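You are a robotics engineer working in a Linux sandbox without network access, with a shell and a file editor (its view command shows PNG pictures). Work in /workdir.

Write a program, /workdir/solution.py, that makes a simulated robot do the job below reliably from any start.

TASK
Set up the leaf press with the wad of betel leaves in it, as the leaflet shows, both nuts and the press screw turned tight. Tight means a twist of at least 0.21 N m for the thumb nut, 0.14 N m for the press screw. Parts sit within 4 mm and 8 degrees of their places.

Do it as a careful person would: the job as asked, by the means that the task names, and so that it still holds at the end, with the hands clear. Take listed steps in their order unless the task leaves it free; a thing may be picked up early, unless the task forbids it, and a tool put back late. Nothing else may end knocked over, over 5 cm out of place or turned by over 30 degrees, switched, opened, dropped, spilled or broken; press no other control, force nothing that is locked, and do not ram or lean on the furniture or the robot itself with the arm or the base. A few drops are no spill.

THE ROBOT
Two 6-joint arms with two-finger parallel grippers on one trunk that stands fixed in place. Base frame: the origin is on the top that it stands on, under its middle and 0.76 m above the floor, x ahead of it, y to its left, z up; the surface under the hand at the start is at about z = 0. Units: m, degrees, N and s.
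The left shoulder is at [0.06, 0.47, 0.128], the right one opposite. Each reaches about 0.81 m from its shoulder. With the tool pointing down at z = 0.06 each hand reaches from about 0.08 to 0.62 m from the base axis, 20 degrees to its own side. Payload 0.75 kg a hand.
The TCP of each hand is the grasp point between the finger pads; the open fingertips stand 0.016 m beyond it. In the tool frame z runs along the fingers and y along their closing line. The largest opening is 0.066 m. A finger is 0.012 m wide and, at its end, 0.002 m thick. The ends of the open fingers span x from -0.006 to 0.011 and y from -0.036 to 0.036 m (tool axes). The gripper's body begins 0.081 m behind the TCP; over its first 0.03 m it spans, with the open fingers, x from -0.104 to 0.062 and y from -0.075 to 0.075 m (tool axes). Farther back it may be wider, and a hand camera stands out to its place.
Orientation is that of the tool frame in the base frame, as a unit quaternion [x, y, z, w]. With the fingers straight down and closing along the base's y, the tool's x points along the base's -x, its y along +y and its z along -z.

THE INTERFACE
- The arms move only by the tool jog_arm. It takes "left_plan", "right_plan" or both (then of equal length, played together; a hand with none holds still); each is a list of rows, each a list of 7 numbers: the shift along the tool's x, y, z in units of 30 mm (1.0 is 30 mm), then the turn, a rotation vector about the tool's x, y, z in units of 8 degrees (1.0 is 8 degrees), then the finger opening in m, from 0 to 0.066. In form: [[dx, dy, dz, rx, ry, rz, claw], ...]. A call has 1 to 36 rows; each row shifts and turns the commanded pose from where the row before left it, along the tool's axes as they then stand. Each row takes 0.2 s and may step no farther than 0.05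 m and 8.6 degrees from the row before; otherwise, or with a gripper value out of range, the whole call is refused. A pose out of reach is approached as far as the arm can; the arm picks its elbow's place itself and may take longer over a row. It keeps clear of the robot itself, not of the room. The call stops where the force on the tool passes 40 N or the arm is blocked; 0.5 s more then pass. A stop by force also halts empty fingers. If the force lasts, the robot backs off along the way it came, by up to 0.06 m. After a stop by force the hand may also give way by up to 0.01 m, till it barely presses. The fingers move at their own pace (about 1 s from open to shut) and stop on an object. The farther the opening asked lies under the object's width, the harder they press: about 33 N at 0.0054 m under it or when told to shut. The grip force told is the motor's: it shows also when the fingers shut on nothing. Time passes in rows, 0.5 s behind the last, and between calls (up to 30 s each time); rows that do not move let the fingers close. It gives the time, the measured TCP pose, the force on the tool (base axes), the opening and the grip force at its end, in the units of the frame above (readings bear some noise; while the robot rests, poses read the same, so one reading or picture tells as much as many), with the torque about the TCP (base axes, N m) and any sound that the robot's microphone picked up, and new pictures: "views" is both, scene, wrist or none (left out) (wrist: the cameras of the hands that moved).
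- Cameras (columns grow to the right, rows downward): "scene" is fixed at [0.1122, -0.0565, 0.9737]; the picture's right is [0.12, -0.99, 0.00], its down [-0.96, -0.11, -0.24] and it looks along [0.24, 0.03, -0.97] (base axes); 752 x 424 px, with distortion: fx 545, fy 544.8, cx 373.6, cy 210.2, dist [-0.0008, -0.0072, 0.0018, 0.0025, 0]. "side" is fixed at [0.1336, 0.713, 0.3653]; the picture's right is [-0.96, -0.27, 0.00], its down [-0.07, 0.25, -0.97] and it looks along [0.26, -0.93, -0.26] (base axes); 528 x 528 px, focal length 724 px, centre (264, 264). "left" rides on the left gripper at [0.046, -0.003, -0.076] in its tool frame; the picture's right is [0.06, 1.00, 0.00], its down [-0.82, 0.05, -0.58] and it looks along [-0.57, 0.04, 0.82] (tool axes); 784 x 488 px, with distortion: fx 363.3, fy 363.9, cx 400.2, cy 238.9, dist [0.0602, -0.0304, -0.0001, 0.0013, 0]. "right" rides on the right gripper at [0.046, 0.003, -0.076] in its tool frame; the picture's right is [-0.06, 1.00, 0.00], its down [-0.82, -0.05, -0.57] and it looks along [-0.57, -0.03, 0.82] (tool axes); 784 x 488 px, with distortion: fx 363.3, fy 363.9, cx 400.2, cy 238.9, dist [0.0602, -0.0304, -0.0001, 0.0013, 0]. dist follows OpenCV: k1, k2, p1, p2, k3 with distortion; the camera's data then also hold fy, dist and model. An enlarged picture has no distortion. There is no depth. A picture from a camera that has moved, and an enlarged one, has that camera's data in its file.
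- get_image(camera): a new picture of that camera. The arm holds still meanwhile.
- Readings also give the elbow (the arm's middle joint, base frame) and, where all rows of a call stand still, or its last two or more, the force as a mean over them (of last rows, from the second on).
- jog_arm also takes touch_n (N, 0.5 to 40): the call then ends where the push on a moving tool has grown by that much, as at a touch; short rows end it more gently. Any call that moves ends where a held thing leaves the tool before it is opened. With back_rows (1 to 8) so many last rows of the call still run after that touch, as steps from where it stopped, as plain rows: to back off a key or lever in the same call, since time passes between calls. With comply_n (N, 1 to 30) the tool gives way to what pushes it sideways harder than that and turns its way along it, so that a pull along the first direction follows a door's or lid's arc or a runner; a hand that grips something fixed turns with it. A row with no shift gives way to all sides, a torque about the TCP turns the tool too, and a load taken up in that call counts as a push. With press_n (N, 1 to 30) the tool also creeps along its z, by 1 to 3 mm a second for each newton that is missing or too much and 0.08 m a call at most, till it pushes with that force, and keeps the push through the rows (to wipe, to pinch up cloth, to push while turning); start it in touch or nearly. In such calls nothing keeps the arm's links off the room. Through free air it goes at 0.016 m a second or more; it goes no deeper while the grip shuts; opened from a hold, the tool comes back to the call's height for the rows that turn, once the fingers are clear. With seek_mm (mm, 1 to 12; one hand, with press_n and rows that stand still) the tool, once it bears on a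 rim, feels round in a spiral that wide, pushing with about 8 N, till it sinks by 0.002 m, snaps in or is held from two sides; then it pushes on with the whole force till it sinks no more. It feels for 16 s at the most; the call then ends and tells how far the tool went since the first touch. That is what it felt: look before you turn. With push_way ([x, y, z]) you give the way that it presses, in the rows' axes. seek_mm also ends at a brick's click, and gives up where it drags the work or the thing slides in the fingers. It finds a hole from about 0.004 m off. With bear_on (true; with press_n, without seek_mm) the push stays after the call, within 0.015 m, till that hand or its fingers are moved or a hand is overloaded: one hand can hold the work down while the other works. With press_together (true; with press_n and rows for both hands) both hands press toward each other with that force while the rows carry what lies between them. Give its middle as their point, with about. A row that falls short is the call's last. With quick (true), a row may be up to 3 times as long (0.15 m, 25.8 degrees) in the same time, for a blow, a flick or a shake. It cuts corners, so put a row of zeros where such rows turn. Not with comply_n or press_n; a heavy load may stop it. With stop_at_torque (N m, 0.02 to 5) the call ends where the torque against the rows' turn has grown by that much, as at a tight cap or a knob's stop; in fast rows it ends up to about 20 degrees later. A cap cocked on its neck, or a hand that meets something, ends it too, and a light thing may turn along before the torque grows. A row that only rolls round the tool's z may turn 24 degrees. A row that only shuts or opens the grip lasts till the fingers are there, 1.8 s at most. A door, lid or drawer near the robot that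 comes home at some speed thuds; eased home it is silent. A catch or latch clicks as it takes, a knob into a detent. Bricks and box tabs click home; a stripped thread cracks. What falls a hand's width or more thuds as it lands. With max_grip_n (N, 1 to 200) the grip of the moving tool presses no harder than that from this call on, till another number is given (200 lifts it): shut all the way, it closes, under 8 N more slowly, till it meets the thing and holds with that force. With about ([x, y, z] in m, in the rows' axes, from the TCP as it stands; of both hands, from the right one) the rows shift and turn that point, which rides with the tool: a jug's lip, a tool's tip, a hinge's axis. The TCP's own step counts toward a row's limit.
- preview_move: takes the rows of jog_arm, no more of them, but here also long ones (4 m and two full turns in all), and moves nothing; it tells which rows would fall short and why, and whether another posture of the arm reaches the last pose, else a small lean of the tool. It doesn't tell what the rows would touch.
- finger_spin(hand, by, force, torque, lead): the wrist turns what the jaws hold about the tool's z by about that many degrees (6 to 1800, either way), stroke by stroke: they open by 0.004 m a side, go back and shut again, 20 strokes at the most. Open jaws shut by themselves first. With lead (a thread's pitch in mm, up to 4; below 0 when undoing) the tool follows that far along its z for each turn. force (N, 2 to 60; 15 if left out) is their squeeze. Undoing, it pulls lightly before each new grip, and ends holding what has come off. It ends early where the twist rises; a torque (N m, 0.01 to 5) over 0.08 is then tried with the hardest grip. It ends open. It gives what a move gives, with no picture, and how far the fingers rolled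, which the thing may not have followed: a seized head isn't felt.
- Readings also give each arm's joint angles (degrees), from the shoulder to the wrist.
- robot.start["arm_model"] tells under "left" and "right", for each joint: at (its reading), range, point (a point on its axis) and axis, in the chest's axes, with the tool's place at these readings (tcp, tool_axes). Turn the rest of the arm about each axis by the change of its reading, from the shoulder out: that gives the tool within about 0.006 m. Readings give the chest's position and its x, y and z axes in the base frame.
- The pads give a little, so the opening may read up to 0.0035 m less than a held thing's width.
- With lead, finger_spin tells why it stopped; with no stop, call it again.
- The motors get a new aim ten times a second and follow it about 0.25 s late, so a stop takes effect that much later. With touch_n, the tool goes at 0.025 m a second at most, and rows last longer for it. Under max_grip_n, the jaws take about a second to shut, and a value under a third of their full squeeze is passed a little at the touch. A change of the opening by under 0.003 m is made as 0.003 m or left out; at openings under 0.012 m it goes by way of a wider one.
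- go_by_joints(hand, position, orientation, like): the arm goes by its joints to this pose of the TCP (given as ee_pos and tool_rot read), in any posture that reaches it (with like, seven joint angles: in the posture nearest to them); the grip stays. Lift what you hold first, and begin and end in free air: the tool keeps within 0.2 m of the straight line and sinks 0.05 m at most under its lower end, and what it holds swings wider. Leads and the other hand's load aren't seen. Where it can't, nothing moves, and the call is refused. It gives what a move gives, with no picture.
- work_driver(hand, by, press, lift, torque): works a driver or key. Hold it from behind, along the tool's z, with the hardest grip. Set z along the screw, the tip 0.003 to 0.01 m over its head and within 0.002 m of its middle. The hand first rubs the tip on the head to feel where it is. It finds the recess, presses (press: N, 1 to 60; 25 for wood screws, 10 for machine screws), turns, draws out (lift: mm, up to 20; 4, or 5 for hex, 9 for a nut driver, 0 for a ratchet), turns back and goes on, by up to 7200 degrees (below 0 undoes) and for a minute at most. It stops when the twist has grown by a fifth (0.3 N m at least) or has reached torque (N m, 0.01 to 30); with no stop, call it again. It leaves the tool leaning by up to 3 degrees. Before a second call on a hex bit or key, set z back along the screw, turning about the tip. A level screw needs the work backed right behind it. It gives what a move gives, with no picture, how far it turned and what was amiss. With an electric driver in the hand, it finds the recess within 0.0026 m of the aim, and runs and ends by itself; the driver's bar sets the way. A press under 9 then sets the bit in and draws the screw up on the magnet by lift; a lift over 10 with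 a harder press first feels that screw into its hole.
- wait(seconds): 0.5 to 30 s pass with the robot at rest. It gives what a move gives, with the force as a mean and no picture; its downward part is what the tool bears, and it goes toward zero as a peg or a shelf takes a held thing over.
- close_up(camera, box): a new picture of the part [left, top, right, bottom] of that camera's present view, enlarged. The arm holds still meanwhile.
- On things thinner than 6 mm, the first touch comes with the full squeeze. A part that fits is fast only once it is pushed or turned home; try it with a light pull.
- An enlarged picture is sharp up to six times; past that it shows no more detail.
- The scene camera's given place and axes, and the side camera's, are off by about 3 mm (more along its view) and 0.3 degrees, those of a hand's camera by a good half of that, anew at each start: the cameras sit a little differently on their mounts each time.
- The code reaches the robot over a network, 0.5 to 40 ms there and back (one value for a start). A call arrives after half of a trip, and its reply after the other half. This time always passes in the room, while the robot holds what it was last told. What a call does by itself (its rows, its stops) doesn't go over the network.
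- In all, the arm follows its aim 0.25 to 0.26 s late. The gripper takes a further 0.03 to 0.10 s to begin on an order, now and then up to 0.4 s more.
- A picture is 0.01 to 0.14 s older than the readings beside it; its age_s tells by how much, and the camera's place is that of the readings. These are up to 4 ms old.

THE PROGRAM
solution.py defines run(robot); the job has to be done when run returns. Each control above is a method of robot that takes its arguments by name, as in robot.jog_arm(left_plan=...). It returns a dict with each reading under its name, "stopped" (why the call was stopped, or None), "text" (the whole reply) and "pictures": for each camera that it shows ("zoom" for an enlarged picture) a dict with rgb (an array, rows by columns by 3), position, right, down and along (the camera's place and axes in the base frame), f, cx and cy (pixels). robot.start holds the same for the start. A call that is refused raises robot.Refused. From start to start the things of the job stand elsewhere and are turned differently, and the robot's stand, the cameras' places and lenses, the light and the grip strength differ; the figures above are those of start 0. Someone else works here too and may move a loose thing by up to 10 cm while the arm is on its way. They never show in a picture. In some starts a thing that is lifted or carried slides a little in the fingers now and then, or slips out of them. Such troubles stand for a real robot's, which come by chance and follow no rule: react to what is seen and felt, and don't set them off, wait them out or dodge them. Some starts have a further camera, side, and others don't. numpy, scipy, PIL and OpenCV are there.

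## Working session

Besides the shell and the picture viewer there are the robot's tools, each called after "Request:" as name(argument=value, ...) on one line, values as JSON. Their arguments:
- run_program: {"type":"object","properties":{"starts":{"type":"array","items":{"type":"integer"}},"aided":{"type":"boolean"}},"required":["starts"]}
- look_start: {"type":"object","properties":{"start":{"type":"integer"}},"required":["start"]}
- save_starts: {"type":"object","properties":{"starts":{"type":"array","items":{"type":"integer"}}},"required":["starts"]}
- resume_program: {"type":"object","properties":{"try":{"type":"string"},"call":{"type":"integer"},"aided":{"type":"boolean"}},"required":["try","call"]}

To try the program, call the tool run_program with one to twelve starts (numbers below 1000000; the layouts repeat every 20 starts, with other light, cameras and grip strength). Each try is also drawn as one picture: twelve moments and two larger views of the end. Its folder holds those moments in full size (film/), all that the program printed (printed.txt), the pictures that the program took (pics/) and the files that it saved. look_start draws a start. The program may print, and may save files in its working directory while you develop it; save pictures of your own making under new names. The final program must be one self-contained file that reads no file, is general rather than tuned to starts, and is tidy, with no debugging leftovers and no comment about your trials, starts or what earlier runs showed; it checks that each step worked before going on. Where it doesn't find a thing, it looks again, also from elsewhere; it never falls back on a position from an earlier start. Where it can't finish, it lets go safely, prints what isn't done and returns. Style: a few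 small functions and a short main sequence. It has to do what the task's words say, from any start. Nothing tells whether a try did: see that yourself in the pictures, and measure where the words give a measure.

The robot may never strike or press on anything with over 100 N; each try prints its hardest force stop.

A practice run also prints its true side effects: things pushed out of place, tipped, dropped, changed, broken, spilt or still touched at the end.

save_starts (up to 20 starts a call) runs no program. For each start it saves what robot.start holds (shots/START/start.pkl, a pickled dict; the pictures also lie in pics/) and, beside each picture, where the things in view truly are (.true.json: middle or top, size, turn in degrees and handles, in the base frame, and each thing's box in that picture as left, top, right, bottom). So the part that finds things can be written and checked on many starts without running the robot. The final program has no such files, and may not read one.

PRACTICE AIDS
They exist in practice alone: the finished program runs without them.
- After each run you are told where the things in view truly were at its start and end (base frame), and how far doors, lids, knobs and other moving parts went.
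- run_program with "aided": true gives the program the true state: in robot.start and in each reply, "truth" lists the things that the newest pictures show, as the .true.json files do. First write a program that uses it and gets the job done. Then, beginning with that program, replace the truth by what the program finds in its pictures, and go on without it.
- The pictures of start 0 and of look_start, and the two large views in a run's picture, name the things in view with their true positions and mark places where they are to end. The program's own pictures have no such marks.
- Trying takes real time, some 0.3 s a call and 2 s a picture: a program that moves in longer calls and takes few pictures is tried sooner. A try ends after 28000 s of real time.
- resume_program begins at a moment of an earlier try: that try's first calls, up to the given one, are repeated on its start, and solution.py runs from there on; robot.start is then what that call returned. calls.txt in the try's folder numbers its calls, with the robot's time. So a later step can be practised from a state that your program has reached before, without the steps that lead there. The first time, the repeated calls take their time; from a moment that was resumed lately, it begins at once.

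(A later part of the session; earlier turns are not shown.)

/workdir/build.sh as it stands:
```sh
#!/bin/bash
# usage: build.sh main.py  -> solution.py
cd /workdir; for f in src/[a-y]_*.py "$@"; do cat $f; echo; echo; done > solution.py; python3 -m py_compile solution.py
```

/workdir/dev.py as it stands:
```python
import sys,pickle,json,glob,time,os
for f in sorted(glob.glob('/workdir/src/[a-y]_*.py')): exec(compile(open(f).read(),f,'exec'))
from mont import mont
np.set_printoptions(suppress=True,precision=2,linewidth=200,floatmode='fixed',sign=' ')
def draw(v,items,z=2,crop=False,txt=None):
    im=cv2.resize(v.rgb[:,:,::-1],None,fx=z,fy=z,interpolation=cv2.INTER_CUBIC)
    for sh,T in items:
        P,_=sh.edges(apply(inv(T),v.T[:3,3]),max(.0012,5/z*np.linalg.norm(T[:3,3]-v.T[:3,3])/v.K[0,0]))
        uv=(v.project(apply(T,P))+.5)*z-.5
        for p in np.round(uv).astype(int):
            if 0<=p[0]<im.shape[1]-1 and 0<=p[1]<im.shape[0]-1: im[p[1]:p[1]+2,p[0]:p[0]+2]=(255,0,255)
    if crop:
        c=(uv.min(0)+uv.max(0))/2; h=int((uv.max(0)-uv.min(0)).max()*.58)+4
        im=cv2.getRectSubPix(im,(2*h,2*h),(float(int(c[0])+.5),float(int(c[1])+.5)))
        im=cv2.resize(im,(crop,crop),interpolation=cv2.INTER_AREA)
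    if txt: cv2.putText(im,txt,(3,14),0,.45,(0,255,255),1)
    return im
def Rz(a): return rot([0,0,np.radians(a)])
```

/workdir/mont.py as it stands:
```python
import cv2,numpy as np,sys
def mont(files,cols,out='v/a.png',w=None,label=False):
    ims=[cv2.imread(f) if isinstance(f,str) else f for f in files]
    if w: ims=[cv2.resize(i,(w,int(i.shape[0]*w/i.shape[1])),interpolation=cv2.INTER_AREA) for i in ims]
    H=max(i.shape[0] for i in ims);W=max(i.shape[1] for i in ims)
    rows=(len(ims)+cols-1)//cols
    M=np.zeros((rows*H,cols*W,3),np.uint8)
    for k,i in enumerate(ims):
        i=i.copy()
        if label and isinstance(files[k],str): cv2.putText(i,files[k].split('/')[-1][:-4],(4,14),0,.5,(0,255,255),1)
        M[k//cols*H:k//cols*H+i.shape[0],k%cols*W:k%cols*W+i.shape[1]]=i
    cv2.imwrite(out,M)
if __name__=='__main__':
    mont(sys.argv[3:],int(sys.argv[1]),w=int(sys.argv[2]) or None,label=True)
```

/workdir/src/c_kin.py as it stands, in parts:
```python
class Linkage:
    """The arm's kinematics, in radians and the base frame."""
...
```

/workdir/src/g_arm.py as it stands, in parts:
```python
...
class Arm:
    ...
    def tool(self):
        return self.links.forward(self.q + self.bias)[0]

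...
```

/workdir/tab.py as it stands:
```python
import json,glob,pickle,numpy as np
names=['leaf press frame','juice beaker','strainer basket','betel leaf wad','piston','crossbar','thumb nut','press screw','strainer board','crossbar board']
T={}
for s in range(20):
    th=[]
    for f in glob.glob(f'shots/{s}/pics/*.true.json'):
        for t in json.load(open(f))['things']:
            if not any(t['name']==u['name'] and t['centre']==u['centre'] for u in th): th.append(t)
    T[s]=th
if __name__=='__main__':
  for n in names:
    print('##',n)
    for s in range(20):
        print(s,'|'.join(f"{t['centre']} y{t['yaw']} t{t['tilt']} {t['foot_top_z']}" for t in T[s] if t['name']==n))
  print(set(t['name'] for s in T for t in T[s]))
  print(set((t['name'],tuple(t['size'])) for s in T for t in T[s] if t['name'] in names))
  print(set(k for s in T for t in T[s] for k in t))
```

Request:
run_program(starts=[20,21,22,23,24,25,26,27,28,29], aided=true)

```text
start 20: the program crashed; ended at 9 s after 11 calls; force stops 0; side effects: none; picture: runs/006_start20/film.png
truly, at the start (base frame, m): leaf press frame middle [0.325, -0.035, 0.072], turned -57.0 degrees; juice beaker middle [0.239, 0.132, 0.034], turned 110.0 degrees; strainer basket middle [0.321, 0.149, 0.033], turned -89.0 degrees; betel leaf wad middle [0.485, 0.177, 0.017], turned 10.0 degrees; piston middle [0.474, 0.084, 0.027], turned 63.0 degrees; crossbar middle [0.2, -0.274, 0.019], turned 168.0 degrees; thumb nut middle [0.378, -0.257, 0.015], turned 36.0 degrees; thumb nut middle [0.393, -0.191, 0.015], turned -28.0 degrees; press screw middle [0.5, -0.254, 0.029], turned 112.0 degrees; strainer board middle [0.346, 0.15, 0.004], turned -89.0 degrees; crossbar board middle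 [0.355, -0.238, 0.017], turned -90.0 degrees; steel cup of fennel seeds middle [0.38, -0.35, 0.02], turned -90.0 degrees; fresh betel leaf middle [0.397, 0.316, 0.005], its own corners [[0.359, 0.355, 0.005], [0.345, 0.306, 0.006], [0.402, 0.29, 0.005], [0.416, 0.337, 0.004]], 100% lying open; fresh betel leaf middle [0.321, 0.355, 0.005], its own corners [[0.297, 0.298, 0.004], [0.355, 0.304, 0.005], [0.325, 0.42, 0.004], [0.321, 0.42, 0.004]], 100% lying open; steel cup of rock sugar middle [0.47, -0.355, 0.02], turned -90.0 degrees; steel thali middle [0.37, 0.36, 0.012], turned -90.0 degrees
truly, at the end (base frame, m): leaf press frame middle [0.325, -0.035, 0.072], turned -57.0 degrees; juice beaker middle [0.239, 0.132, 0.034], turned 110.0 degrees; strainer basket middle [0.321, 0.149, 0.033], turned -89.0 degrees; betel leaf wad middle [0.485, 0.177, 0.017], turned 10.0 degrees; piston middle [0.474, 0.084, 0.027], turned 63.0 degrees; crossbar middle [0.2, -0.274, 0.019], turned 168.0 degrees; thumb nut middle [0.378, -0.257, 0.015], turned 36.0 degrees; thumb nut middle [0.393, -0.191, 0.015], turned -28.0 degrees; press screw middle [0.5, -0.254, 0.029], turned 112.0 degrees; napkin middle [0.31, 0.585, 0.002], its own corners [[0.233, 0.653, 0.001], [0.232, 0.647, 0.002], [0.237, 0.648, 0.003], [0.239, 0.65, 0.004]], 27% lying open; fresh betel leaf middle [0.321, 0.355, 0.005], its own corners [[0.297, 0.298, 0.004], [0.355, 0.304, 0.005], [0.325, 0.42, 0.004], [0.321, 0.42, 0.004]], 100% lying open; fresh betel leaf middle [0.399, 0.394, 0.005], its own corners [[0.341, 0.411, 0.004], [0.356, 0.352, 0.006], [0.412, 0.362, 0.005], [0.395, 0.429, 0.004]], 100% lying open; steel cup of cardamom pods middle [0.415, -0.435, 0.02], turned -90.0 degrees; steel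 thali middle [0.37, 0.36, 0.012], turned -90.0 degrees; steel cup of fennel seeds middle [0.38, -0.35, 0.02], turned -90.0 degrees; side plate middle [0.31, -0.635, 0.01], turned -90.0 degrees
Traceback (most recent call last):
  File "solution.py", line 527, in run
    a.move(downward(yaw,[*(c[:2]-.05*np.array([np.cos(yaw),np.sin(yaw)])),.185]),rest=2)
    ~~~~~~^^^^^^^^^^^^^^^^^^^^^^^^^^^^^^^^^^^^^^^^^^^^^^^^^^^^^^^^^^^^^^^^^^^^^^^^^^^^^^
  File "solution.py", line 487, in move
    return self.play(self.rows_to(self.links.forward(self.joints(goal))[0], step) + self.still(rest))
                                                     ~~~~~~~~~~~^^^^^^
  File "solution.py", line 483, in joints
    raise Trouble("a pose is out of reach")
<run_path>.Trouble: a pose is out of reach

start 21: the program ran to its end; ended at 42 s after 40 calls; force stops 0; side effects: none; picture: runs/006_start21/film.png
truly, at the start (base frame, m): leaf press frame middle [0.248, 0.055, 0.072], turned -96.0 degrees; juice beaker middle [0.17, 0.271, 0.034], turned -171.0 degrees; strainer basket middle [0.265, 0.208, 0.033], turned -23.0 degrees; betel leaf wad middle [0.355, 0.25, 0.017], turned -90.0 degrees; piston middle [0.44, 0.214, 0.03], turned -7.0 degrees; crossbar middle [0.248, -0.137, 0.015], turned 95.0 degrees; thumb nut middle [0.346, -0.171, 0.015], turned 7.0 degrees; thumb nut middle [0.401, -0.073, 0.01], turned -13.0 degrees; press screw middle [0.318, -0.087, 0.02], turned -78.0 degrees; strainer board middle [0.305, 0.25, 0.004], turned -90.0 degrees; crossbar board middle [0.305, -0.132, 0.017], turned -91.0 degrees; fresh betel leaf middle [0.347, 0.416, 0.005], its own corners [[0.309, 0.455, 0.005], [0.295, 0.406, 0.006], [0.352, 0.39, 0.005],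 [0.366, 0.437, 0.004]], 100% lying open; steel cup of fennel seeds middle [0.33, -0.25, 0.02], turned -90.0 degrees; fresh betel leaf middle [0.271, 0.455, 0.005], its own corners [[0.247, 0.398, 0.004], [0.305, 0.404, 0.005], [0.275, 0.52, 0.004], [0.271, 0.52, 0.004]], 100% lying open; steel thali middle [0.32, 0.46, 0.012], turned -90.0 degrees; steel cup of rock sugar middle [0.42, -0.255, 0.02], turned -90.0 degrees
truly, at the end (base frame, m): leaf press frame middle [0.248, 0.055, 0.072], turned -96.0 degrees; juice beaker middle [0.17, 0.271, 0.034], turned -171.0 degrees; strainer basket middle [0.265, 0.208, 0.033], turned -23.0 degrees; betel leaf wad middle [0.355, 0.25, 0.017], turned -90.0 degrees; piston middle [0.44, 0.214, 0.03], turned -7.0 degrees; crossbar middle [0.248, -0.137, 0.015], turned 95.0 degrees; thumb nut middle [0.346, -0.171, 0.015], turned 7.0 degrees; thumb nut middle [0.401, -0.073, 0.01], turned -13.0 degrees; press screw middle [0.318, -0.087, 0.02], turned -78.0 degrees; side plate middle [0.26, -0.535, 0.01], turned -90.0 degrees; fresh betel leaf middle [0.271, 0.455, 0.005], its own corners [[0.247, 0.398, 0.004], [0.305, 0.404, 0.005], [0.275, 0.52, 0.004], [0.271, 0.52, 0.004]], 100% lying open; steel thali middle [0.32, 0.46, 0.012], turned -90.0 degrees; fresh betel leaf middle [0.349, 0.494, 0.005], its own corners [[0.291, 0.511, 0.004], [0.306, 0.452, 0.006], [0.362, 0.462, 0.005], [0.345, 0.529, 0.004]], 100% lying open; fresh betel leaf middle [0.347, 0.416, 0.005], its own corners [[0.309, 0.455, 0.005], [0.295, 0.406, 0.006], [0.352, 0.39, 0.005], [0.366, 0.437, 0.004]], 100% lying open; steel cup of cardamom pods middle [0.365, -0.335, 0.02], turned -90.0 degrees; lid middle [0.51, -0.55, 0.059], turned -12.0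 degrees

start 22: the program crashed; ended at 9 s after 11 calls; force stops 0; side effects: none; picture: runs/006_start22/film.png
truly, at the start (base frame, m): leaf press frame middle [0.342, -0.062, 0.072], turned -102.0 degrees; juice beaker middle [0.246, 0.085, 0.032], turned 153.0 degrees; strainer basket middle [0.33, 0.15, 0.033], turned -90.0 degrees; betel leaf wad middle [0.498, 0.185, 0.017], turned 174.0 degrees; piston middle [0.499, 0.125, 0.03], turned -124.0 degrees; crossbar middle [0.285, -0.266, 0.025], turned 0.0 degrees; thumb nut middle [0.186, -0.206, 0.008], turned 6.0 degrees; thumb nut middle [0.236, -0.186, 0.015], turned -56.0 degrees; press screw middle [0.481, -0.183, 0.029], turned 23.0 degrees; strainer board middle [0.355, 0.15, 0.004], turned -90.0 degrees; crossbar board middle [0.355, -0.238, 0.017], turned -90.0 degrees; steel cup of fennel seeds middle [0.38, -0.35, 0.02], turned -90.0 degrees; steel cup of rock sugar middle [0.47, -0.355, 0.02], turned -90.0 degrees; fresh betel leaf middle [0.397, 0.316, 0.005], its own corners [[0.359, 0.355, 0.005], [0.345, 0.306, 0.006], [0.402, 0.29, 0.005], [0.416, 0.337, 0.004]], 100% lying open; fresh betel leaf middle [0.321, 0.355, 0.005], its own corners [[0.297, 0.298, 0.004], [0.355, 0.304, 0.005], [0.325, 0.42, 0.004], [0.321, 0.42, 0.004]], 100% lying open; steel cup of cardamom pods middle [0.415, -0.435, 0.02], turned -90.0 degrees
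truly, at the end (base frame, m): leaf press frame middle [0.342, -0.062, 0.072], turned -102.0 degrees; juice beaker middle [0.246, 0.085, 0.032], turned 153.0 degrees; strainer basket middle [0.33, 0.15, 0.033], turned -90.0 degrees; betel leaf wad middle [0.498, 0.185, 0.017], turned 174.0 degrees; piston middle [0.499, 0.125, 0.03], turned -124.0 degrees; crossbar middle [0.285, -0.266, 0.025], turned 0.0 degrees; thumb nut middle [0.186, -0.206, 0.008], turned 6.0 degrees; thumb nut middle [0.236, -0.186, 0.015], turned -56.0 degrees; press screw middle [0.481, -0.183, 0.029], turned 23.0 degrees; napkin middle [0.31, 0.585, 0.002], its own corners [[0.233, 0.653, 0.001], [0.232, 0.647, 0.002], [0.237, 0.648, 0.003], [0.239, 0.65, 0.004]], 27% lying open; steel cup of cardamom pods middle [0.415, -0.435, 0.02], turned -90.0 degrees; fresh betel leaf middle [0.321, 0.355, 0.005], its own corners [[0.297, 0.298, 0.004], [0.355, 0.304, 0.005], [0.325, 0.42, 0.004], [0.321, 0.42, 0.004]], 100% lying open; steel cup of fennel seeds middle [0.38, -0.35, 0.02], turned -90.0 degrees; fresh betel leaf middle [0.399, 0.394, 0.005], its own corners [[0.341, 0.411, 0.004], [0.356, 0.352, 0.006], [0.412, 0.362, 0.005], [0.395, 0.429, 0.004]], 100% lying open; steel thali middle [0.37, 0.36, 0.012], turned -90.0 degrees; side plate middle [0.31, -0.635, 0.01], turned -90.0 degrees
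Traceback (most recent call last):
  File "solution.py", line 527, in run
    a.move(downward(yaw,[*(c[:2]-.05*np.array([np.cos(yaw),np.sin(yaw)])),.185]),rest=2)
    ~~~~~~^^^^^^^^^^^^^^^^^^^^^^^^^^^^^^^^^^^^^^^^^^^^^^^^^^^^^^^^^^^^^^^^^^^^^^^^^^^^^^
  File "solution.py", line 487, in move
    return self.play(self.rows_to(self.links.forward(self.joints(goal))[0], step) + self.still(rest))
                                                     ~~~~~~~~~~~^^^^^^
  File "solution.py", line 483, in joints
    raise Trouble("a pose is out of reach")
<run_path>.Trouble: a pose is out of reach

start 23: the program ran to its end; ended at 41 s after 40 calls; force stops 0; side effects: none; picture: runs/006_start23/film.png
truly, at the start (base frame, m): leaf press frame middle [0.301, -0.004, 0.072], turned -87.0 degrees; juice beaker middle [0.169, 0.159, 0.034], turned -13.0 degrees; strainer basket middle [0.29, 0.196, 0.033], turned -89.0 degrees; betel leaf wad middle [0.381, 0.227, 0.017], turned -175.0 degrees; piston middle [0.421, 0.168, 0.03], turned -72.0 degrees; crossbar middle [0.235, -0.216, 0.025], turned 0.0 degrees; thumb nut middle [0.263, -0.126, 0.008], turned 175.0 degrees; thumb nut middle [0.437, -0.183, 0.015], turned -162.0 degrees; press screw middle [0.351, -0.145, 0.029], turned 126.0 degrees; strainer board middle [0.315, 0.196, 0.004], turned -89.0 degrees; crossbar board middle [0.305, -0.188, 0.017], turned -90.0 degrees; steel cup of fennel seeds middle [0.33, -0.3, 0.02], turned -90.0 degrees; fresh betel leaf middle [0.347, 0.366, 0.005], its own corners [[0.309, 0.405, 0.005], [0.295, 0.356, 0.006], [0.352, 0.34, 0.005], [0.366, 0.387, 0.004]], 100% lying open; steel cup of rock sugar middle [0.42, -0.305, 0.02], turned -90.0 degrees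; fresh betel leaf middle [0.271, 0.405, 0.005], its own corners [[0.247, 0.348, 0.004], [0.305, 0.354, 0.005], [0.275, 0.47, 0.004], [0.271, 0.47, 0.004]], 100% lying open; steel thali middle [0.32, 0.41, 0.012], turned -90.0 degrees
truly, at the end (base frame, m): leaf press frame middle [0.301, -0.004, 0.072], turned -87.0 degrees; juice beaker middle [0.169, 0.159, 0.034], turned -13.0 degrees; strainer basket middle [0.29, 0.196, 0.033], turned -89.0 degrees; betel leaf wad middle [0.381, 0.227, 0.017], turned -175.0 degrees; piston middle [0.421, 0.168, 0.03], turned -72.0 degrees; crossbar middle [0.235, -0.216, 0.025], turned 0.0 degrees; thumb nut middle [0.263, -0.126, 0.008], turned 175.0 degrees; thumb nut middle [0.437, -0.183, 0.015], turned -162.0 degrees; press screw middle [0.351, -0.145, 0.029], turned 126.0 degrees; fresh betel leaf middle [0.271, 0.405, 0.005], its own corners [[0.247, 0.348, 0.004], [0.305, 0.354, 0.005], [0.275, 0.47, 0.004], [0.271, 0.47, 0.004]], 100% lying open; steel thali middle [0.32, 0.41, 0.012], turned -90.0 degrees; fresh betel leaf middle [0.349, 0.444, 0.005], its own corners [[0.291, 0.461, 0.004], [0.306, 0.402, 0.006], [0.362, 0.412, 0.005], [0.345, 0.479, 0.004]], 100% lying open; fresh betel leaf middle [0.347, 0.366, 0.005], its own corners [[0.309, 0.405, 0.005], [0.295, 0.356, 0.006], [0.352, 0.34, 0.005], [0.366, 0.387, 0.004]], 100% lying open; side plate middle [0.26, -0.585, 0.01], turned -90.0 degrees; steel cup of cardamom pods middle [0.365, -0.385, 0.02], turned -90.0 degrees; napkin middle [0.26, 0.635, 0.002], its own corners [[0.183, 0.703, 0.001], [0.182, 0.697, 0.002], [0.187, 0.698, 0.003], [0.189, 0.7, 0.004]], 27% lying open

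start 24: the program ran to its end; ended at 40 s after 40 calls; force stops 0; side effects: none; picture: runs/006_start24/film.png
truly, at the start (base frame, m): leaf press frame middle [0.265, -0.039, 0.072], turned -61.0 degrees; juice beaker middle [0.173, 0.106, 0.034], turned 91.0 degrees; strainer basket middle [0.258, 0.142, 0.033], turned 53.0 degrees; betel leaf wad middle [0.35, 0.109, 0.017], turned -96.0 degrees; piston middle [0.418, 0.175, 0.03], turned 8.0 degrees; crossbar middle [0.199, -0.301, 0.015], turned 179.0 degrees; thumb nut middle [0.136, -0.2, 0.008], turned 75.0 degrees; thumb nut middle [0.303, -0.227, 0.015], turned -19.0 degrees; press screw middle [0.389, -0.273, 0.029], turned -103.0 degrees; strainer board middle [0.305, 0.15, 0.004], turned -90.0 degrees; crossbar board middle [0.305, -0.238, 0.017], turned -90.0 degrees; steel cup of fennel seeds middle [0.33, -0.35, 0.02], turned -90.0 degrees; fresh betel leaf middle [0.347, 0.316, 0.005], its own corners [[0.309, 0.355, 0.005], [0.295, 0.306, 0.006], [0.352, 0.29, 0.005], [0.366, 0.337, 0.004]], 100% lying open; steel cup of rock sugar middle [0.42, -0.355, 0.02], turned -90.0 degrees; fresh betel leaf middle [0.271, 0.355, 0.005], its own corners [[0.247, 0.298, 0.004], [0.305, 0.304, 0.005], [0.275, 0.42, 0.004], [0.271, 0.42, 0.004]], 100% lying open; steel thali middle [0.32, 0.36, 0.012], turned -90.0 degrees
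truly, at the end (base frame, m): leaf press frame middle [0.265, -0.039, 0.072], turned -61.0 degrees; juice beaker middle [0.173, 0.106, 0.034], turned 91.0 degrees; strainer basket middle [0.258, 0.142, 0.033], turned 53.0 degrees; betel leaf wad middle [0.35, 0.109, 0.017], turned -96.0 degrees; piston middle [0.418, 0.175, 0.03], turned 8.0 degrees; crossbar middle [0.199, -0.301, 0.015], turned 179.0 degrees; thumb nut middle [0.136, -0.2, 0.008], turned 75.0 degrees; thumb nut middle [0.303, -0.227, 0.015], turned -19.0 degrees; press screw middle [0.389, -0.273, 0.029], turned -103.0 degrees; steel cup of cardamom pods middle [0.365, -0.435, 0.02], turned -90.0 degrees; steel cup of fennel seeds middle [0.33, -0.35, 0.02], turned -90.0 degrees; fresh betel leaf middle [0.349, 0.394, 0.005], its own corners [[0.291, 0.411, 0.004], [0.306, 0.352, 0.006], [0.362, 0.362, 0.005], [0.345, 0.429, 0.004]], 100% lying open; napkin middle [0.26, 0.585, 0.002], its own corners [[0.183, 0.653, 0.001], [0.182, 0.647, 0.002], [0.187, 0.648, 0.003], [0.189, 0.65, 0.004]], 27% lying open; steel thali middle [0.32, 0.36, 0.012], turned -90.0 degrees; fresh betel leaf middle [0.271, 0.355, 0.005], its own corners [[0.247, 0.298, 0.004], [0.305, 0.304, 0.005], [0.275, 0.42, 0.004], [0.271, 0.42, 0.004]], 100% lying open; side plate middle [0.26, -0.635, 0.01], turned -90.0 degrees

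start 25: the program ran to its end; ended at 40 s after 40 calls; force stops 0; side effects: none; picture: runs/006_start25/film.png
truly, at the start (base frame, m): leaf press frame middle [0.287, 0.01, 0.072], turned -64.0 degrees; juice beaker middle [0.132, 0.206, 0.032], turned -82.0 degrees; strainer basket middle [0.28, 0.2, 0.033], turned -90.0 degrees; betel leaf wad middle [0.211, 0.195, 0.017], turned -138.0 degrees; piston middle [0.44, 0.164, 0.03], turned -1.0 degrees; crossbar middle [0.236, -0.205, 0.025], turned -5.0 degrees; thumb nut middle [0.196, -0.143, 0.015], turned -95.0 degrees; thumb nut middle [0.312, -0.139, 0.015], turned 158.0 degrees; press screw middle [0.427, -0.166, 0.029], turned 20.0 degrees; crossbar board middle [0.308, -0.183, 0.017], turned -95.0 degrees; strainer board middle [0.305, 0.2, 0.004], turned -90.0 degrees; steel cup of fennel seeds middle [0.33, -0.3, 0.02], turned -90.0 degrees; steel cup of rock sugar middle [0.42, -0.305, 0.02], turned -90.0 degrees; leaflet middle [0.593, -0.03, 0.133], turned -90.0 degrees; fresh betel leaf middle [0.347, 0.366, 0.005], its own corners [[0.309, 0.405, 0.005], [0.295, 0.356, 0.006], [0.352, 0.34, 0.005], [0.366, 0.387, 0.004]], 100% lying open; steel cup of cardamom pods middle [0.365, -0.385, 0.02], turned -90.0 degrees
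truly, at the end (base frame, m): leaf press frame middle [0.287, 0.01, 0.072], turned -64.0 degrees; juice beaker middle [0.132, 0.206, 0.032], turned -82.0 degrees; strainer basket middle [0.28, 0.2, 0.033], turned -90.0 degrees; betel leaf wad middle [0.211, 0.195, 0.017], turned -138.0 degrees; piston middle [0.44, 0.164, 0.03], turned -1.0 degrees; crossbar middle [0.236, -0.205, 0.025], turned -5.0 degrees; thumb nut middle [0.196, -0.143, 0.015], turned -95.0 degrees; thumb nut middle [0.312, -0.139, 0.015], turned 158.0 degrees; press screw middle [0.427, -0.166, 0.029], turned 20.0 degrees; fresh betel leaf middle [0.271, 0.405, 0.005], its own corners [[0.247, 0.348, 0.004], [0.305, 0.354, 0.005], [0.275, 0.47, 0.004], [0.271, 0.47, 0.004]], 100% lying open; fresh betel leaf middle [0.349, 0.444, 0.005], its own corners [[0.291, 0.461, 0.004], [0.306, 0.402, 0.006], [0.362, 0.412, 0.005], [0.345, 0.479, 0.004]], 100% lying open; steel thali middle [0.32, 0.41, 0.012], turned -90.0 degrees; side plate middle [0.26, -0.585, 0.01], turned -90.0 degrees; steel cup of cardamom pods middle [0.365, -0.385, 0.02], turned -90.0 degrees; fresh betel leaf middle [0.347, 0.366, 0.005], its own corners [[0.309, 0.405, 0.005], [0.295, 0.356, 0.006], [0.352, 0.34, 0.005], [0.366, 0.387, 0.004]], 100% lying open; napkin middle [0.26, 0.635, 0.002], its own corners [[0.183, 0.703, 0.001], [0.182, 0.697, 0.002], [0.187, 0.698, 0.003], [0.189, 0.7, 0.004]], 27% lying open

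start 26: the program crashed; ended at 4 s after 2 calls; force stops 0; side effects: none; picture: runs/006_start26/film.png
truly, at the start (base frame, m): leaf press frame middle [0.299, 0.063, 0.072], turned -82.0 degrees; juice beaker middle [0.187, 0.247, 0.034], turned -89.0 degrees; strainer basket middle [0.348, 0.233, 0.033], turned -22.0 degrees; betel leaf wad middle [0.435, 0.19, 0.014], turned -74.0 degrees; piston middle [0.26, 0.235, 0.03], turned -140.0 degrees; crossbar middle [0.207, -0.148, 0.025], turned -1.0 degrees; thumb nut middle [0.131, -0.102, 0.01], turned -30.0 degrees; thumb nut middle [0.324, -0.081, 0.015], turned 161.0 degrees; press screw middle [0.445, -0.088, 0.029], turned 165.0 degrees; crossbar board middle [0.309, -0.127, 0.017], turned -91.0 degrees; leaflet middle [0.597, 0.01, 0.133], turned -90.0 degrees; steel cup of fennel seeds middle [0.33, -0.25, 0.02], turned -90.0 degrees; strainer board middle [0.302, 0.248, 0.004], turned -89.0 degrees; steel cup of rock sugar middle [0.42, -0.255, 0.02], turned -90.0 degrees; steel cup of cardamom pods middle [0.365, -0.335, 0.02], turned -90.0 degrees; fresh betel leaf middle [0.347, 0.416, 0.005], its own corners [[0.309, 0.455, 0.005], [0.295, 0.406, 0.006], [0.352, 0.39, 0.005], [0.366, 0.437, 0.004]], 100% lying open
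truly, at the end (base frame, m): leaf press frame middle [0.299, 0.063, 0.072], turned -82.0 degrees; juice beaker middle [0.187, 0.247, 0.034], turned -89.0 degrees; strainer basket middle [0.348, 0.233, 0.033], turned -22.0 degrees; betel leaf wad middle [0.435, 0.19, 0.014], turned -74.0 degrees; piston middle [0.26, 0.235, 0.03], turned -140.0 degrees; crossbar middle [0.207, -0.148, 0.025], turned -1.0 degrees; thumb nut middle [0.131, -0.102, 0.01], turned -30.0 degrees; thumb nut middle [0.324, -0.081, 0.015], turned 161.0 degrees; press screw middle [0.445, -0.088, 0.029], turned 165.0 degrees; crossbar board middle [0.309, -0.127, 0.017], turned -91.0 degrees; fresh betel leaf middle [0.271, 0.455, 0.005], its own corners [[0.247, 0.398, 0.004], [0.305, 0.404, 0.005], [0.275, 0.52, 0.004], [0.271, 0.52, 0.004]], 100% lying open; steel thali middle [0.32, 0.46, 0.012], turned -90.0 degrees; fresh betel leaf middle [0.349, 0.494, 0.005], its own corners [[0.291, 0.511, 0.004], [0.306, 0.452, 0.006], [0.362, 0.462, 0.005], [0.345, 0.529, 0.004]], 100% lying open; fresh betel leaf middle [0.347, 0.416, 0.005], its own corners [[0.309, 0.455, 0.005], [0.295, 0.406, 0.006], [0.352, 0.39, 0.005], [0.366, 0.437, 0.004]], 100% lying open; leaflet middle [0.597, 0.01, 0.133], turned -90.0 degrees; steel cup of fennel seeds middle [0.33, -0.25, 0.02], turned -90.0 degrees
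Traceback (most recent call last):
  File "solution.py", line 516, in run
    a.move(pose(a.tool[:3,:3],[*a.tool[:2,3],.27])); a.move(downward(0,[.25,s*.47,.27]))
    ~~~~~~^^^^^^^^^^^^^^^^^^^^^^^^^^^^^^^^^^^^^^^^^
  File "solution.py", line 487, in move
    return self.play(self.rows_to(self.links.forward(self.joints(goal))[0], step) + self.still(rest))
                                                     ~~~~~~~~~~~^^^^^^
  File "solution.py", line 483, in joints
    raise Trouble("a pose is out of reach")
<run_path>.Trouble: a pose is out of reach

start 27: the program ran to its end; ended at 42 s after 40 calls; force stops 0; side effects: none; picture: runs/006_start27/film.png
truly, at the start (base frame, m): leaf press frame middle [0.29, -0.015, 0.072], turned -73.0 degrees; juice beaker middle [0.13, 0.216, 0.031], turned -50.0 degrees; strainer basket middle [0.248, 0.196, 0.033], turned -30.0 degrees; betel leaf wad middle [0.355, 0.2, 0.017], turned -90.0 degrees; piston middle [0.447, 0.135, 0.027], turned -108.0 degrees; crossbar middle [0.192, -0.25, 0.02], turned 24.0 degrees; thumb nut middle [0.168, -0.149, 0.015], turned -171.0 degrees; thumb nut middle [0.307, -0.156, 0.015], turned 2.0 degrees; press screw middle [0.443, -0.218, 0.029], turned 78.0 degrees; strainer board middle [0.305, 0.2, 0.004], turned -90.0 degrees; crossbar board middle [0.304, -0.188, 0.017], turned -89.0 degrees; steel cup of fennel seeds middle [0.33, -0.3, 0.02], turned -90.0 degrees; steel cup of rock sugar middle [0.42, -0.305, 0.02], turned -90.0 degrees; fresh betel leaf middle [0.347, 0.366, 0.005], its own corners [[0.309, 0.405, 0.005], [0.295, 0.356, 0.006], [0.352, 0.34, 0.005], [0.366, 0.387, 0.004]], 100% lying open; leaflet middle [0.592, -0.032, 0.133],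 turned -89.0 degrees; fresh betel leaf middle [0.271, 0.405, 0.005], its own corners [[0.247, 0.348, 0.004], [0.305, 0.354, 0.005], [0.275, 0.47, 0.004], [0.271, 0.47, 0.004]], 100% lying open
truly, at the end (base frame, m): leaf press frame middle [0.29, -0.015, 0.072], turned -73.0 degrees; juice beaker middle [0.13, 0.216, 0.031], turned -50.0 degrees; strainer basket middle [0.248, 0.196, 0.033], turned -30.0 degrees; betel leaf wad middle [0.355, 0.2, 0.017], turned -90.0 degrees; piston middle [0.447, 0.135, 0.027], turned -108.0 degrees; crossbar middle [0.192, -0.25, 0.02], turned 24.0 degrees; thumb nut middle [0.168, -0.149, 0.015], turned -171.0 degrees; thumb nut middle [0.307, -0.156, 0.015], turned 2.0 degrees; press screw middle [0.443, -0.218, 0.029], turned 78.0 degrees; fresh betel leaf middle [0.271, 0.405, 0.005], its own corners [[0.247, 0.348, 0.004], [0.305, 0.354, 0.005], [0.275, 0.47, 0.004], [0.271, 0.47, 0.004]], 100% lying open; steel thali middle [0.32, 0.41, 0.012], turned -90.0 degrees; fresh betel leaf middle [0.349, 0.444, 0.005], its own corners [[0.291, 0.461, 0.004], [0.306, 0.402, 0.006], [0.362, 0.412, 0.005], [0.345, 0.479, 0.004]], 100% lying open; side plate middle [0.26, -0.585, 0.01], turned -90.0 degrees; steel cup of cardamom pods middle [0.365, -0.385, 0.02], turned -90.0 degrees; fresh betel leaf middle [0.347, 0.366, 0.005], its own corners [[0.309, 0.405, 0.005], [0.295, 0.356, 0.006], [0.352, 0.34, 0.005], [0.366, 0.387, 0.004]], 100% lying open; steel cup of fennel seeds middle [0.33, -0.3, 0.02], turned -90.0 degrees

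start 28: the program ran to its end; ended at 44 s after 40 calls; force stops 0; side effects: none; picture: runs/006_start28/film.png
truly, at the start (base frame, m): leaf press frame middle [0.29, 0.0, 0.072], turned -76.0 degrees; juice beaker middle [0.133, 0.204, 0.032], turned 126.0 degrees; strainer basket middle [0.245, 0.164, 0.033], turned 103.0 degrees; betel leaf wad middle [0.355, 0.2, 0.017], turned -90.0 degrees; piston middle [0.432, 0.161, 0.03], turned 83.0 degrees; crossbar middle [0.427, -0.144, 0.015], turned -79.0 degrees; thumb nut middle [0.363, -0.228, 0.015], turned -89.0 degrees; thumb nut middle [0.232, -0.146, 0.015], turned -179.0 degrees; press screw middle [0.31, -0.143, 0.029], turned 178.0 degrees; strainer board middle [0.305, 0.2, 0.004], turned -90.0 degrees; crossbar board middle [0.299, -0.177, 0.017], turned -93.0 degrees; leaflet middle [0.588, -0.038, 0.133], turned -92.0 degrees; steel cup of fennel seeds middle [0.33, -0.3, 0.02], turned -90.0 degrees; fresh betel leaf middle [0.347, 0.366, 0.005], its own corners [[0.309, 0.405, 0.005], [0.295, 0.356, 0.006], [0.352, 0.34, 0.005], [0.366, 0.387, 0.004]], 100% lying open; glass bowl middle [0.587, 0.244, 0.027], turned 3.0 degrees; folded betel leaf piece middle [0.582, 0.244, 0.011], its own corners [[0.576, 0.231, 0.011], [0.575, 0.232, 0.014], [0.594, 0.257, 0.017], [0.597, 0.256, 0.016]], 51% lying open
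truly, at the end (base frame, m): leaf press frame middle [0.29, 0.0, 0.072], turned -76.0 degrees; juice beaker middle [0.133, 0.204, 0.032], turned 126.0 degrees; strainer basket middle [0.245, 0.164, 0.033], turned 103.0 degrees; betel leaf wad middle [0.355, 0.2, 0.017], turned -90.0 degrees; piston middle [0.432, 0.161, 0.03], turned 83.0 degrees; crossbar middle [0.427, -0.144, 0.015], turned -79.0 degrees; thumb nut middle [0.363, -0.228, 0.015], turned -89.0 degrees; thumb nut middle [0.232, -0.146, 0.015], turned -179.0 degrees; press screw middle [0.31, -0.143, 0.029], turned 178.0 degrees; fresh betel leaf middle [0.271, 0.405, 0.005], its own corners [[0.247, 0.348, 0.004], [0.305, 0.354, 0.005], [0.275, 0.47, 0.004], [0.271, 0.47, 0.004]], 100% lying open; fresh betel leaf middle [0.349, 0.444, 0.005], its own corners [[0.291, 0.461, 0.004], [0.306, 0.402, 0.006], [0.362, 0.412, 0.005], [0.345, 0.479, 0.004]], 100% lying open; steel thali middle [0.32, 0.41, 0.012], turned -90.0 degrees; side plate middle [0.26, -0.585, 0.01], turned -90.0 degrees; steel cup of cardamom pods middle [0.365, -0.385, 0.02], turned -90.0 degrees; fresh betel leaf middle [0.347, 0.366, 0.005], its own corners [[0.309, 0.405, 0.005], [0.295, 0.356, 0.006], [0.352, 0.34, 0.005], [0.366, 0.387, 0.004]], 100% lying open; steel cup of fennel seeds middle [0.33, -0.3, 0.02], turned -90.0 degrees

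start 29: the program crashed; ended at 0 s after 0 calls; force stops 0; side effects: none; picture: runs/006_start29/film.png
truly, at the start (base frame, m): leaf press frame middle [0.259, -0.1, 0.072], turned -106.0 degrees; juice beaker middle [0.152, 0.082, 0.034], turned 126.0 degrees; strainer basket middle [0.272, 0.035, 0.031], turned 6.0 degrees; betel leaf wad middle [0.352, 0.069, 0.017], turned 24.0 degrees; piston middle [0.418, 0.083, 0.03], turned -115.0 degrees; crossbar middle [0.183, -0.353, 0.013], turned 170.0 degrees; thumb nut middle [0.324, -0.309, 0.015], turned -173.0 degrees; thumb nut middle [0.248, -0.237, 0.015], turned 24.0 degrees; press screw middle [0.422, -0.29, 0.029], turned -73.0 degrees; strainer board middle [0.303, 0.098, 0.004], turned -88.0 degrees; fresh betel leaf middle [0.347, 0.266, 0.005], its own corners [[0.309, 0.305, 0.005], [0.295, 0.256, 0.006], [0.352, 0.24, 0.005], [0.366, 0.287, 0.004]], 100% lying open; crossbar board middle [0.296, -0.291, 0.017], turned -91.0 degrees; steel cup of fennel seeds middle [0.33, -0.4, 0.02], turned -90.0 degrees; fresh betel leaf middle [0.271, 0.305, 0.005], its own corners [[0.247, 0.248, 0.004], [0.305, 0.254, 0.005], [0.275, 0.37, 0.004], [0.271, 0.37, 0.004]], 100% lying open; leaflet middle [0.597, -0.143, 0.133], turned -92.0 degrees; steel thali middle [0.32, 0.31, 0.012], turned -90.0 degrees
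truly, at the end (base frame, m): leaf press frame middle [0.259, -0.1, 0.072], turned -106.0 degrees; juice beaker middle [0.152, 0.082, 0.034], turned 126.0 degrees; strainer basket middle [0.272, 0.035, 0.031], turned 6.0 degrees; betel leaf wad middle [0.352, 0.069, 0.017], turned 24.0 degrees; piston middle [0.418, 0.083, 0.03], turned -115.0 degrees; crossbar middle [0.183, -0.353, 0.013], turned 170.0 degrees; thumb nut middle [0.324, -0.309, 0.015], turned -173.0 degrees; thumb nut middle [0.248, -0.237, 0.015], turned 24.0 degrees; press screw middle [0.422, -0.29, 0.029], turned -73.0 degrees; strainer board middle [0.303, 0.098, 0.004], turned -88.0 degrees; fresh betel leaf middle [0.347, 0.266, 0.005], its own corners [[0.309, 0.305, 0.005], [0.295, 0.256, 0.006], [0.352, 0.24, 0.005], [0.366, 0.287, 0.004]], 100% lying open; crossbar board middle [0.296, -0.291, 0.017], turned -91.0 degrees; steel cup of fennel seeds middle [0.33, -0.4, 0.02], turned -90.0 degrees; fresh betel leaf middle [0.271, 0.305, 0.005], its own corners [[0.247, 0.248, 0.004], [0.305, 0.254, 0.005], [0.275, 0.37, 0.004], [0.271, 0.37, 0.004]], 100% lying open; leaflet middle [0.597, -0.143, 0.133], turned -92.0 degrees; steel thali middle [0.32, 0.31, 0.012], turned -90.0 degrees
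Traceback (most recent call last):
  File "solution.py", line 516, in run
    a.move(pose(a.tool[:3,:3],[*a.tool[:2,3],.27])); a.move(downward(0,[.25,s*.47,.27]))
    ~~~~~~^^^^^^^^^^^^^^^^^^^^^^^^^^^^^^^^^^^^^^^^^
  File "solution.py", line 487, in move
    return self.play(self.rows_to(self.links.forward(self.joints(goal))[0], step) + self.still(rest))
                                                     ~~~~~~~~~~~^^^^^^
  File "solution.py", line 483, in joints
    raise Trouble("a pose is out of reach")
<run_path>.Trouble: a pose is out of reach
```

```bash
cd /workdir
cat > t_reach.py <<'E'
from dev import *
from tab import T as TT
for s in range(20):
    d=pickle.load(open(f'shots/{s}/start.pkl','rb')); K={h:Linkage(d,h) for h in('left','right')}
    P=K['left'].points
    if s==0:
        print(P,K['left'].tool[:3,3]); print('L',np.linalg.norm(P[2]-P[1]),np.linalg.norm(P[4]-P[2]),np.linalg.norm(K['left'].tool[:3,3]-P[4]))
    f=[t for t in TT[s] if t['name']=='leaf press frame'][0]; c=np.array(f['centre'][:2]); u=np.array([np.cos(np.radians(f['yaw'])),np.sin(np.radians(f['yaw']))])*.062
    if u[1]<0:u=-u
    o=f"{s:2d} sh {K['left'].points[1]} {K['right'].points[1][1]:.3f}"
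    for h in K: o+=f" {h} "+' '.join(f"{np.linalg.norm(p-K[h].points[1][:2]):.3f}" for p in (c+u,c,c-u))
    sc=d['pictures']['scene']
    print(o,'cam',sc['position'],int(sc['f']),np.round(d['left_ee_pos'],2),np.round(d['right_ee_pos'],2))
E
python3 t_reach.py
```

```text
[[ 0.06  0.47  0.08]
 [ 0.06  0.47  0.13]
 [ 0.15  0.35  0.39]
 [ 0.28  0.19  0.41]
 [ 0.34  0.11  0.42]
 [ 0.34  0.11  0.32]] [ 0.33  0.11  0.22]
L 0.30589712322936286 0.30001443298614816 0.1997468898381149
 0 sh [ 0.06  0.47  0.13] -0.470 left 0.509 0.570 0.632 right 0.539 0.509 0.486 cam [ 0.11 -0.06  0.97] 545 [ 0.33  0.11  0.22] [ 0.34 -0.24  0.25]
 1 sh [ 0.06  0.47  0.13] -0.470 left 0.403 0.456 0.510 right 0.618 0.558 0.498 cam [ 0.34 -0.09  1.32] 567 [ 0.29  0.21  0.29] [ 0.28 -0.07  0.24]
 2 sh [ 0.06  0.47  0.13] -0.470 left 0.556 0.602 0.651 right 0.554 0.496 0.439 cam [-0.06  0.18  1.32] 567 [ 0.28  0.09  0.28] [ 0.29 -0.20  0.29]
 3 sh [ 0.06  0.47  0.13] -0.470 left 0.476 0.532 0.589 right 0.579 0.525 0.472 cam [ 0.35  0.18  0.97] 544 [ 0.33  0.13  0.22] [ 0.32 -0.15  0.27]
 4 sh [ 0.06  0.47  0.13] -0.470 left 0.487 0.548 0.610 right 0.516 0.477 0.444 cam [ 0.09 -0.12  1.01] 402 [ 0.33  0.11  0.22] [ 0.42 -0.30  0.22]
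 5 sh [ 0.06  0.47  0.13] -0.470 left 0.451 0.513 0.575 right 0.572 0.531 0.495 cam [-0.04 -0.11  0.95] 429 [ 0.37  0.20  0.22] [ 0.33 -0.13  0.25]
 6 sh [ 0.06  0.47  0.13] -0.470 left 0.415 0.472 0.530 right 0.638 0.584 0.533 cam [-0.10 -0.07  0.96] 428 [ 0.35  0.23  0.22] [ 0.34 -0.08  0.22]
 7 sh [ 0.06  0.47  0.13] -0.470 left 0.475 0.537 0.598 right 0.556 0.510 0.467 cam [ 0.08 -0.10  1.01] 433 [ 0.32  0.16  0.22] [ 0.36 -0.20  0.22]
 8 sh [ 0.06  0.47  0.13] -0.470 left 0.463 0.523 0.584 right 0.572 0.523 0.477 cam [-0.10 -0.14  1.28] 567 [ 0.33  0.12  0.22] [ 0.33 -0.13  0.22]
 9 sh [ 0.06  0.47  0.13] -0.470 left 0.554 0.604 0.655 right 0.481 0.420 0.360 cam [ 0.02  0.07  0.90] 458 [ 0.35  0.05  0.22] [ 0.37 -0.37  0.24]
10 sh [ 0.06  0.47  0.13] -0.470 left 0.485 0.515 0.550 right 0.658 0.596 0.535 cam [ 0.11  0.00  0.98] 444 [ 0.36  0.22  0.22] [ 0.34 -0.11  0.25]
11 sh [ 0.06  0.47  0.13] -0.470 left 0.473 0.524 0.578 right 0.634 0.581 0.529 cam [ 0.89  0.32  0.64] 510 [ 0.30  0.18  0.29] [ 0.34 -0.11  0.22]
12 sh [ 0.06  0.47  0.13] -0.470 left 0.435 0.487 0.540 right 0.650 0.594 0.540 cam [ 0.43  0.04  1.33] 567 [ 0.37  0.19  0.22] [ 0.34 -0.10  0.22]
13 sh [ 0.06  0.47  0.13] -0.470 left 0.508 0.561 0.616 right 0.533 0.475 0.417 cam [ 0.12 -0.20  0.99] 490 [ 0.33  0.12  0.22] [ 0.37 -0.20  0.22]
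14 sh [ 0.06  0.47  0.13] -0.470 left 0.452 0.504 0.558 right 0.590 0.531 0.473 cam [ 0.10 -0.15  0.96] 567 [ 0.31  0.18  0.25] [ 0.33 -0.12  0.22]
15 sh [ 0.06  0.47  0.13] -0.470 left 0.454 0.503 0.554 right 0.603 0.543 0.483 cam [-0.01  0.32  1.23] 567 [ 0.33  0.12  0.22] [ 0.33 -0.12  0.22]
16 sh [ 0.06  0.47  0.13] -0.470 left 0.572 0.624 0.677 right 0.494 0.437 0.382 cam [ 0.05 -0.09  0.95] 468 [ 0.35  0.05  0.22] [ 0.32 -0.27  0.26]
17 sh [ 0.06  0.47  0.13] -0.470 left 0.531 0.572 0.616 right 0.543 0.481 0.420 cam [-0.11 -0.03  0.95] 486 [ 0.33  0.11  0.22] [ 0.36 -0.22  0.22]
18 sh [ 0.06  0.47  0.13] -0.470 left 0.400 0.458 0.517 right 0.612 0.555 0.499 cam [-0.10 -0.05  0.95] 456 [ 0.28  0.22  0.30] [ 0.29 -0.02  0.22]
19 sh [ 0.06  0.47  0.13] -0.470 left 0.509 0.562 0.616 right 0.513 0.453 0.393 cam [-0.02 -0.36  1.28] 567 [ 0.34  0.09  0.22] [ 0.30 -0.19  0.26]
```

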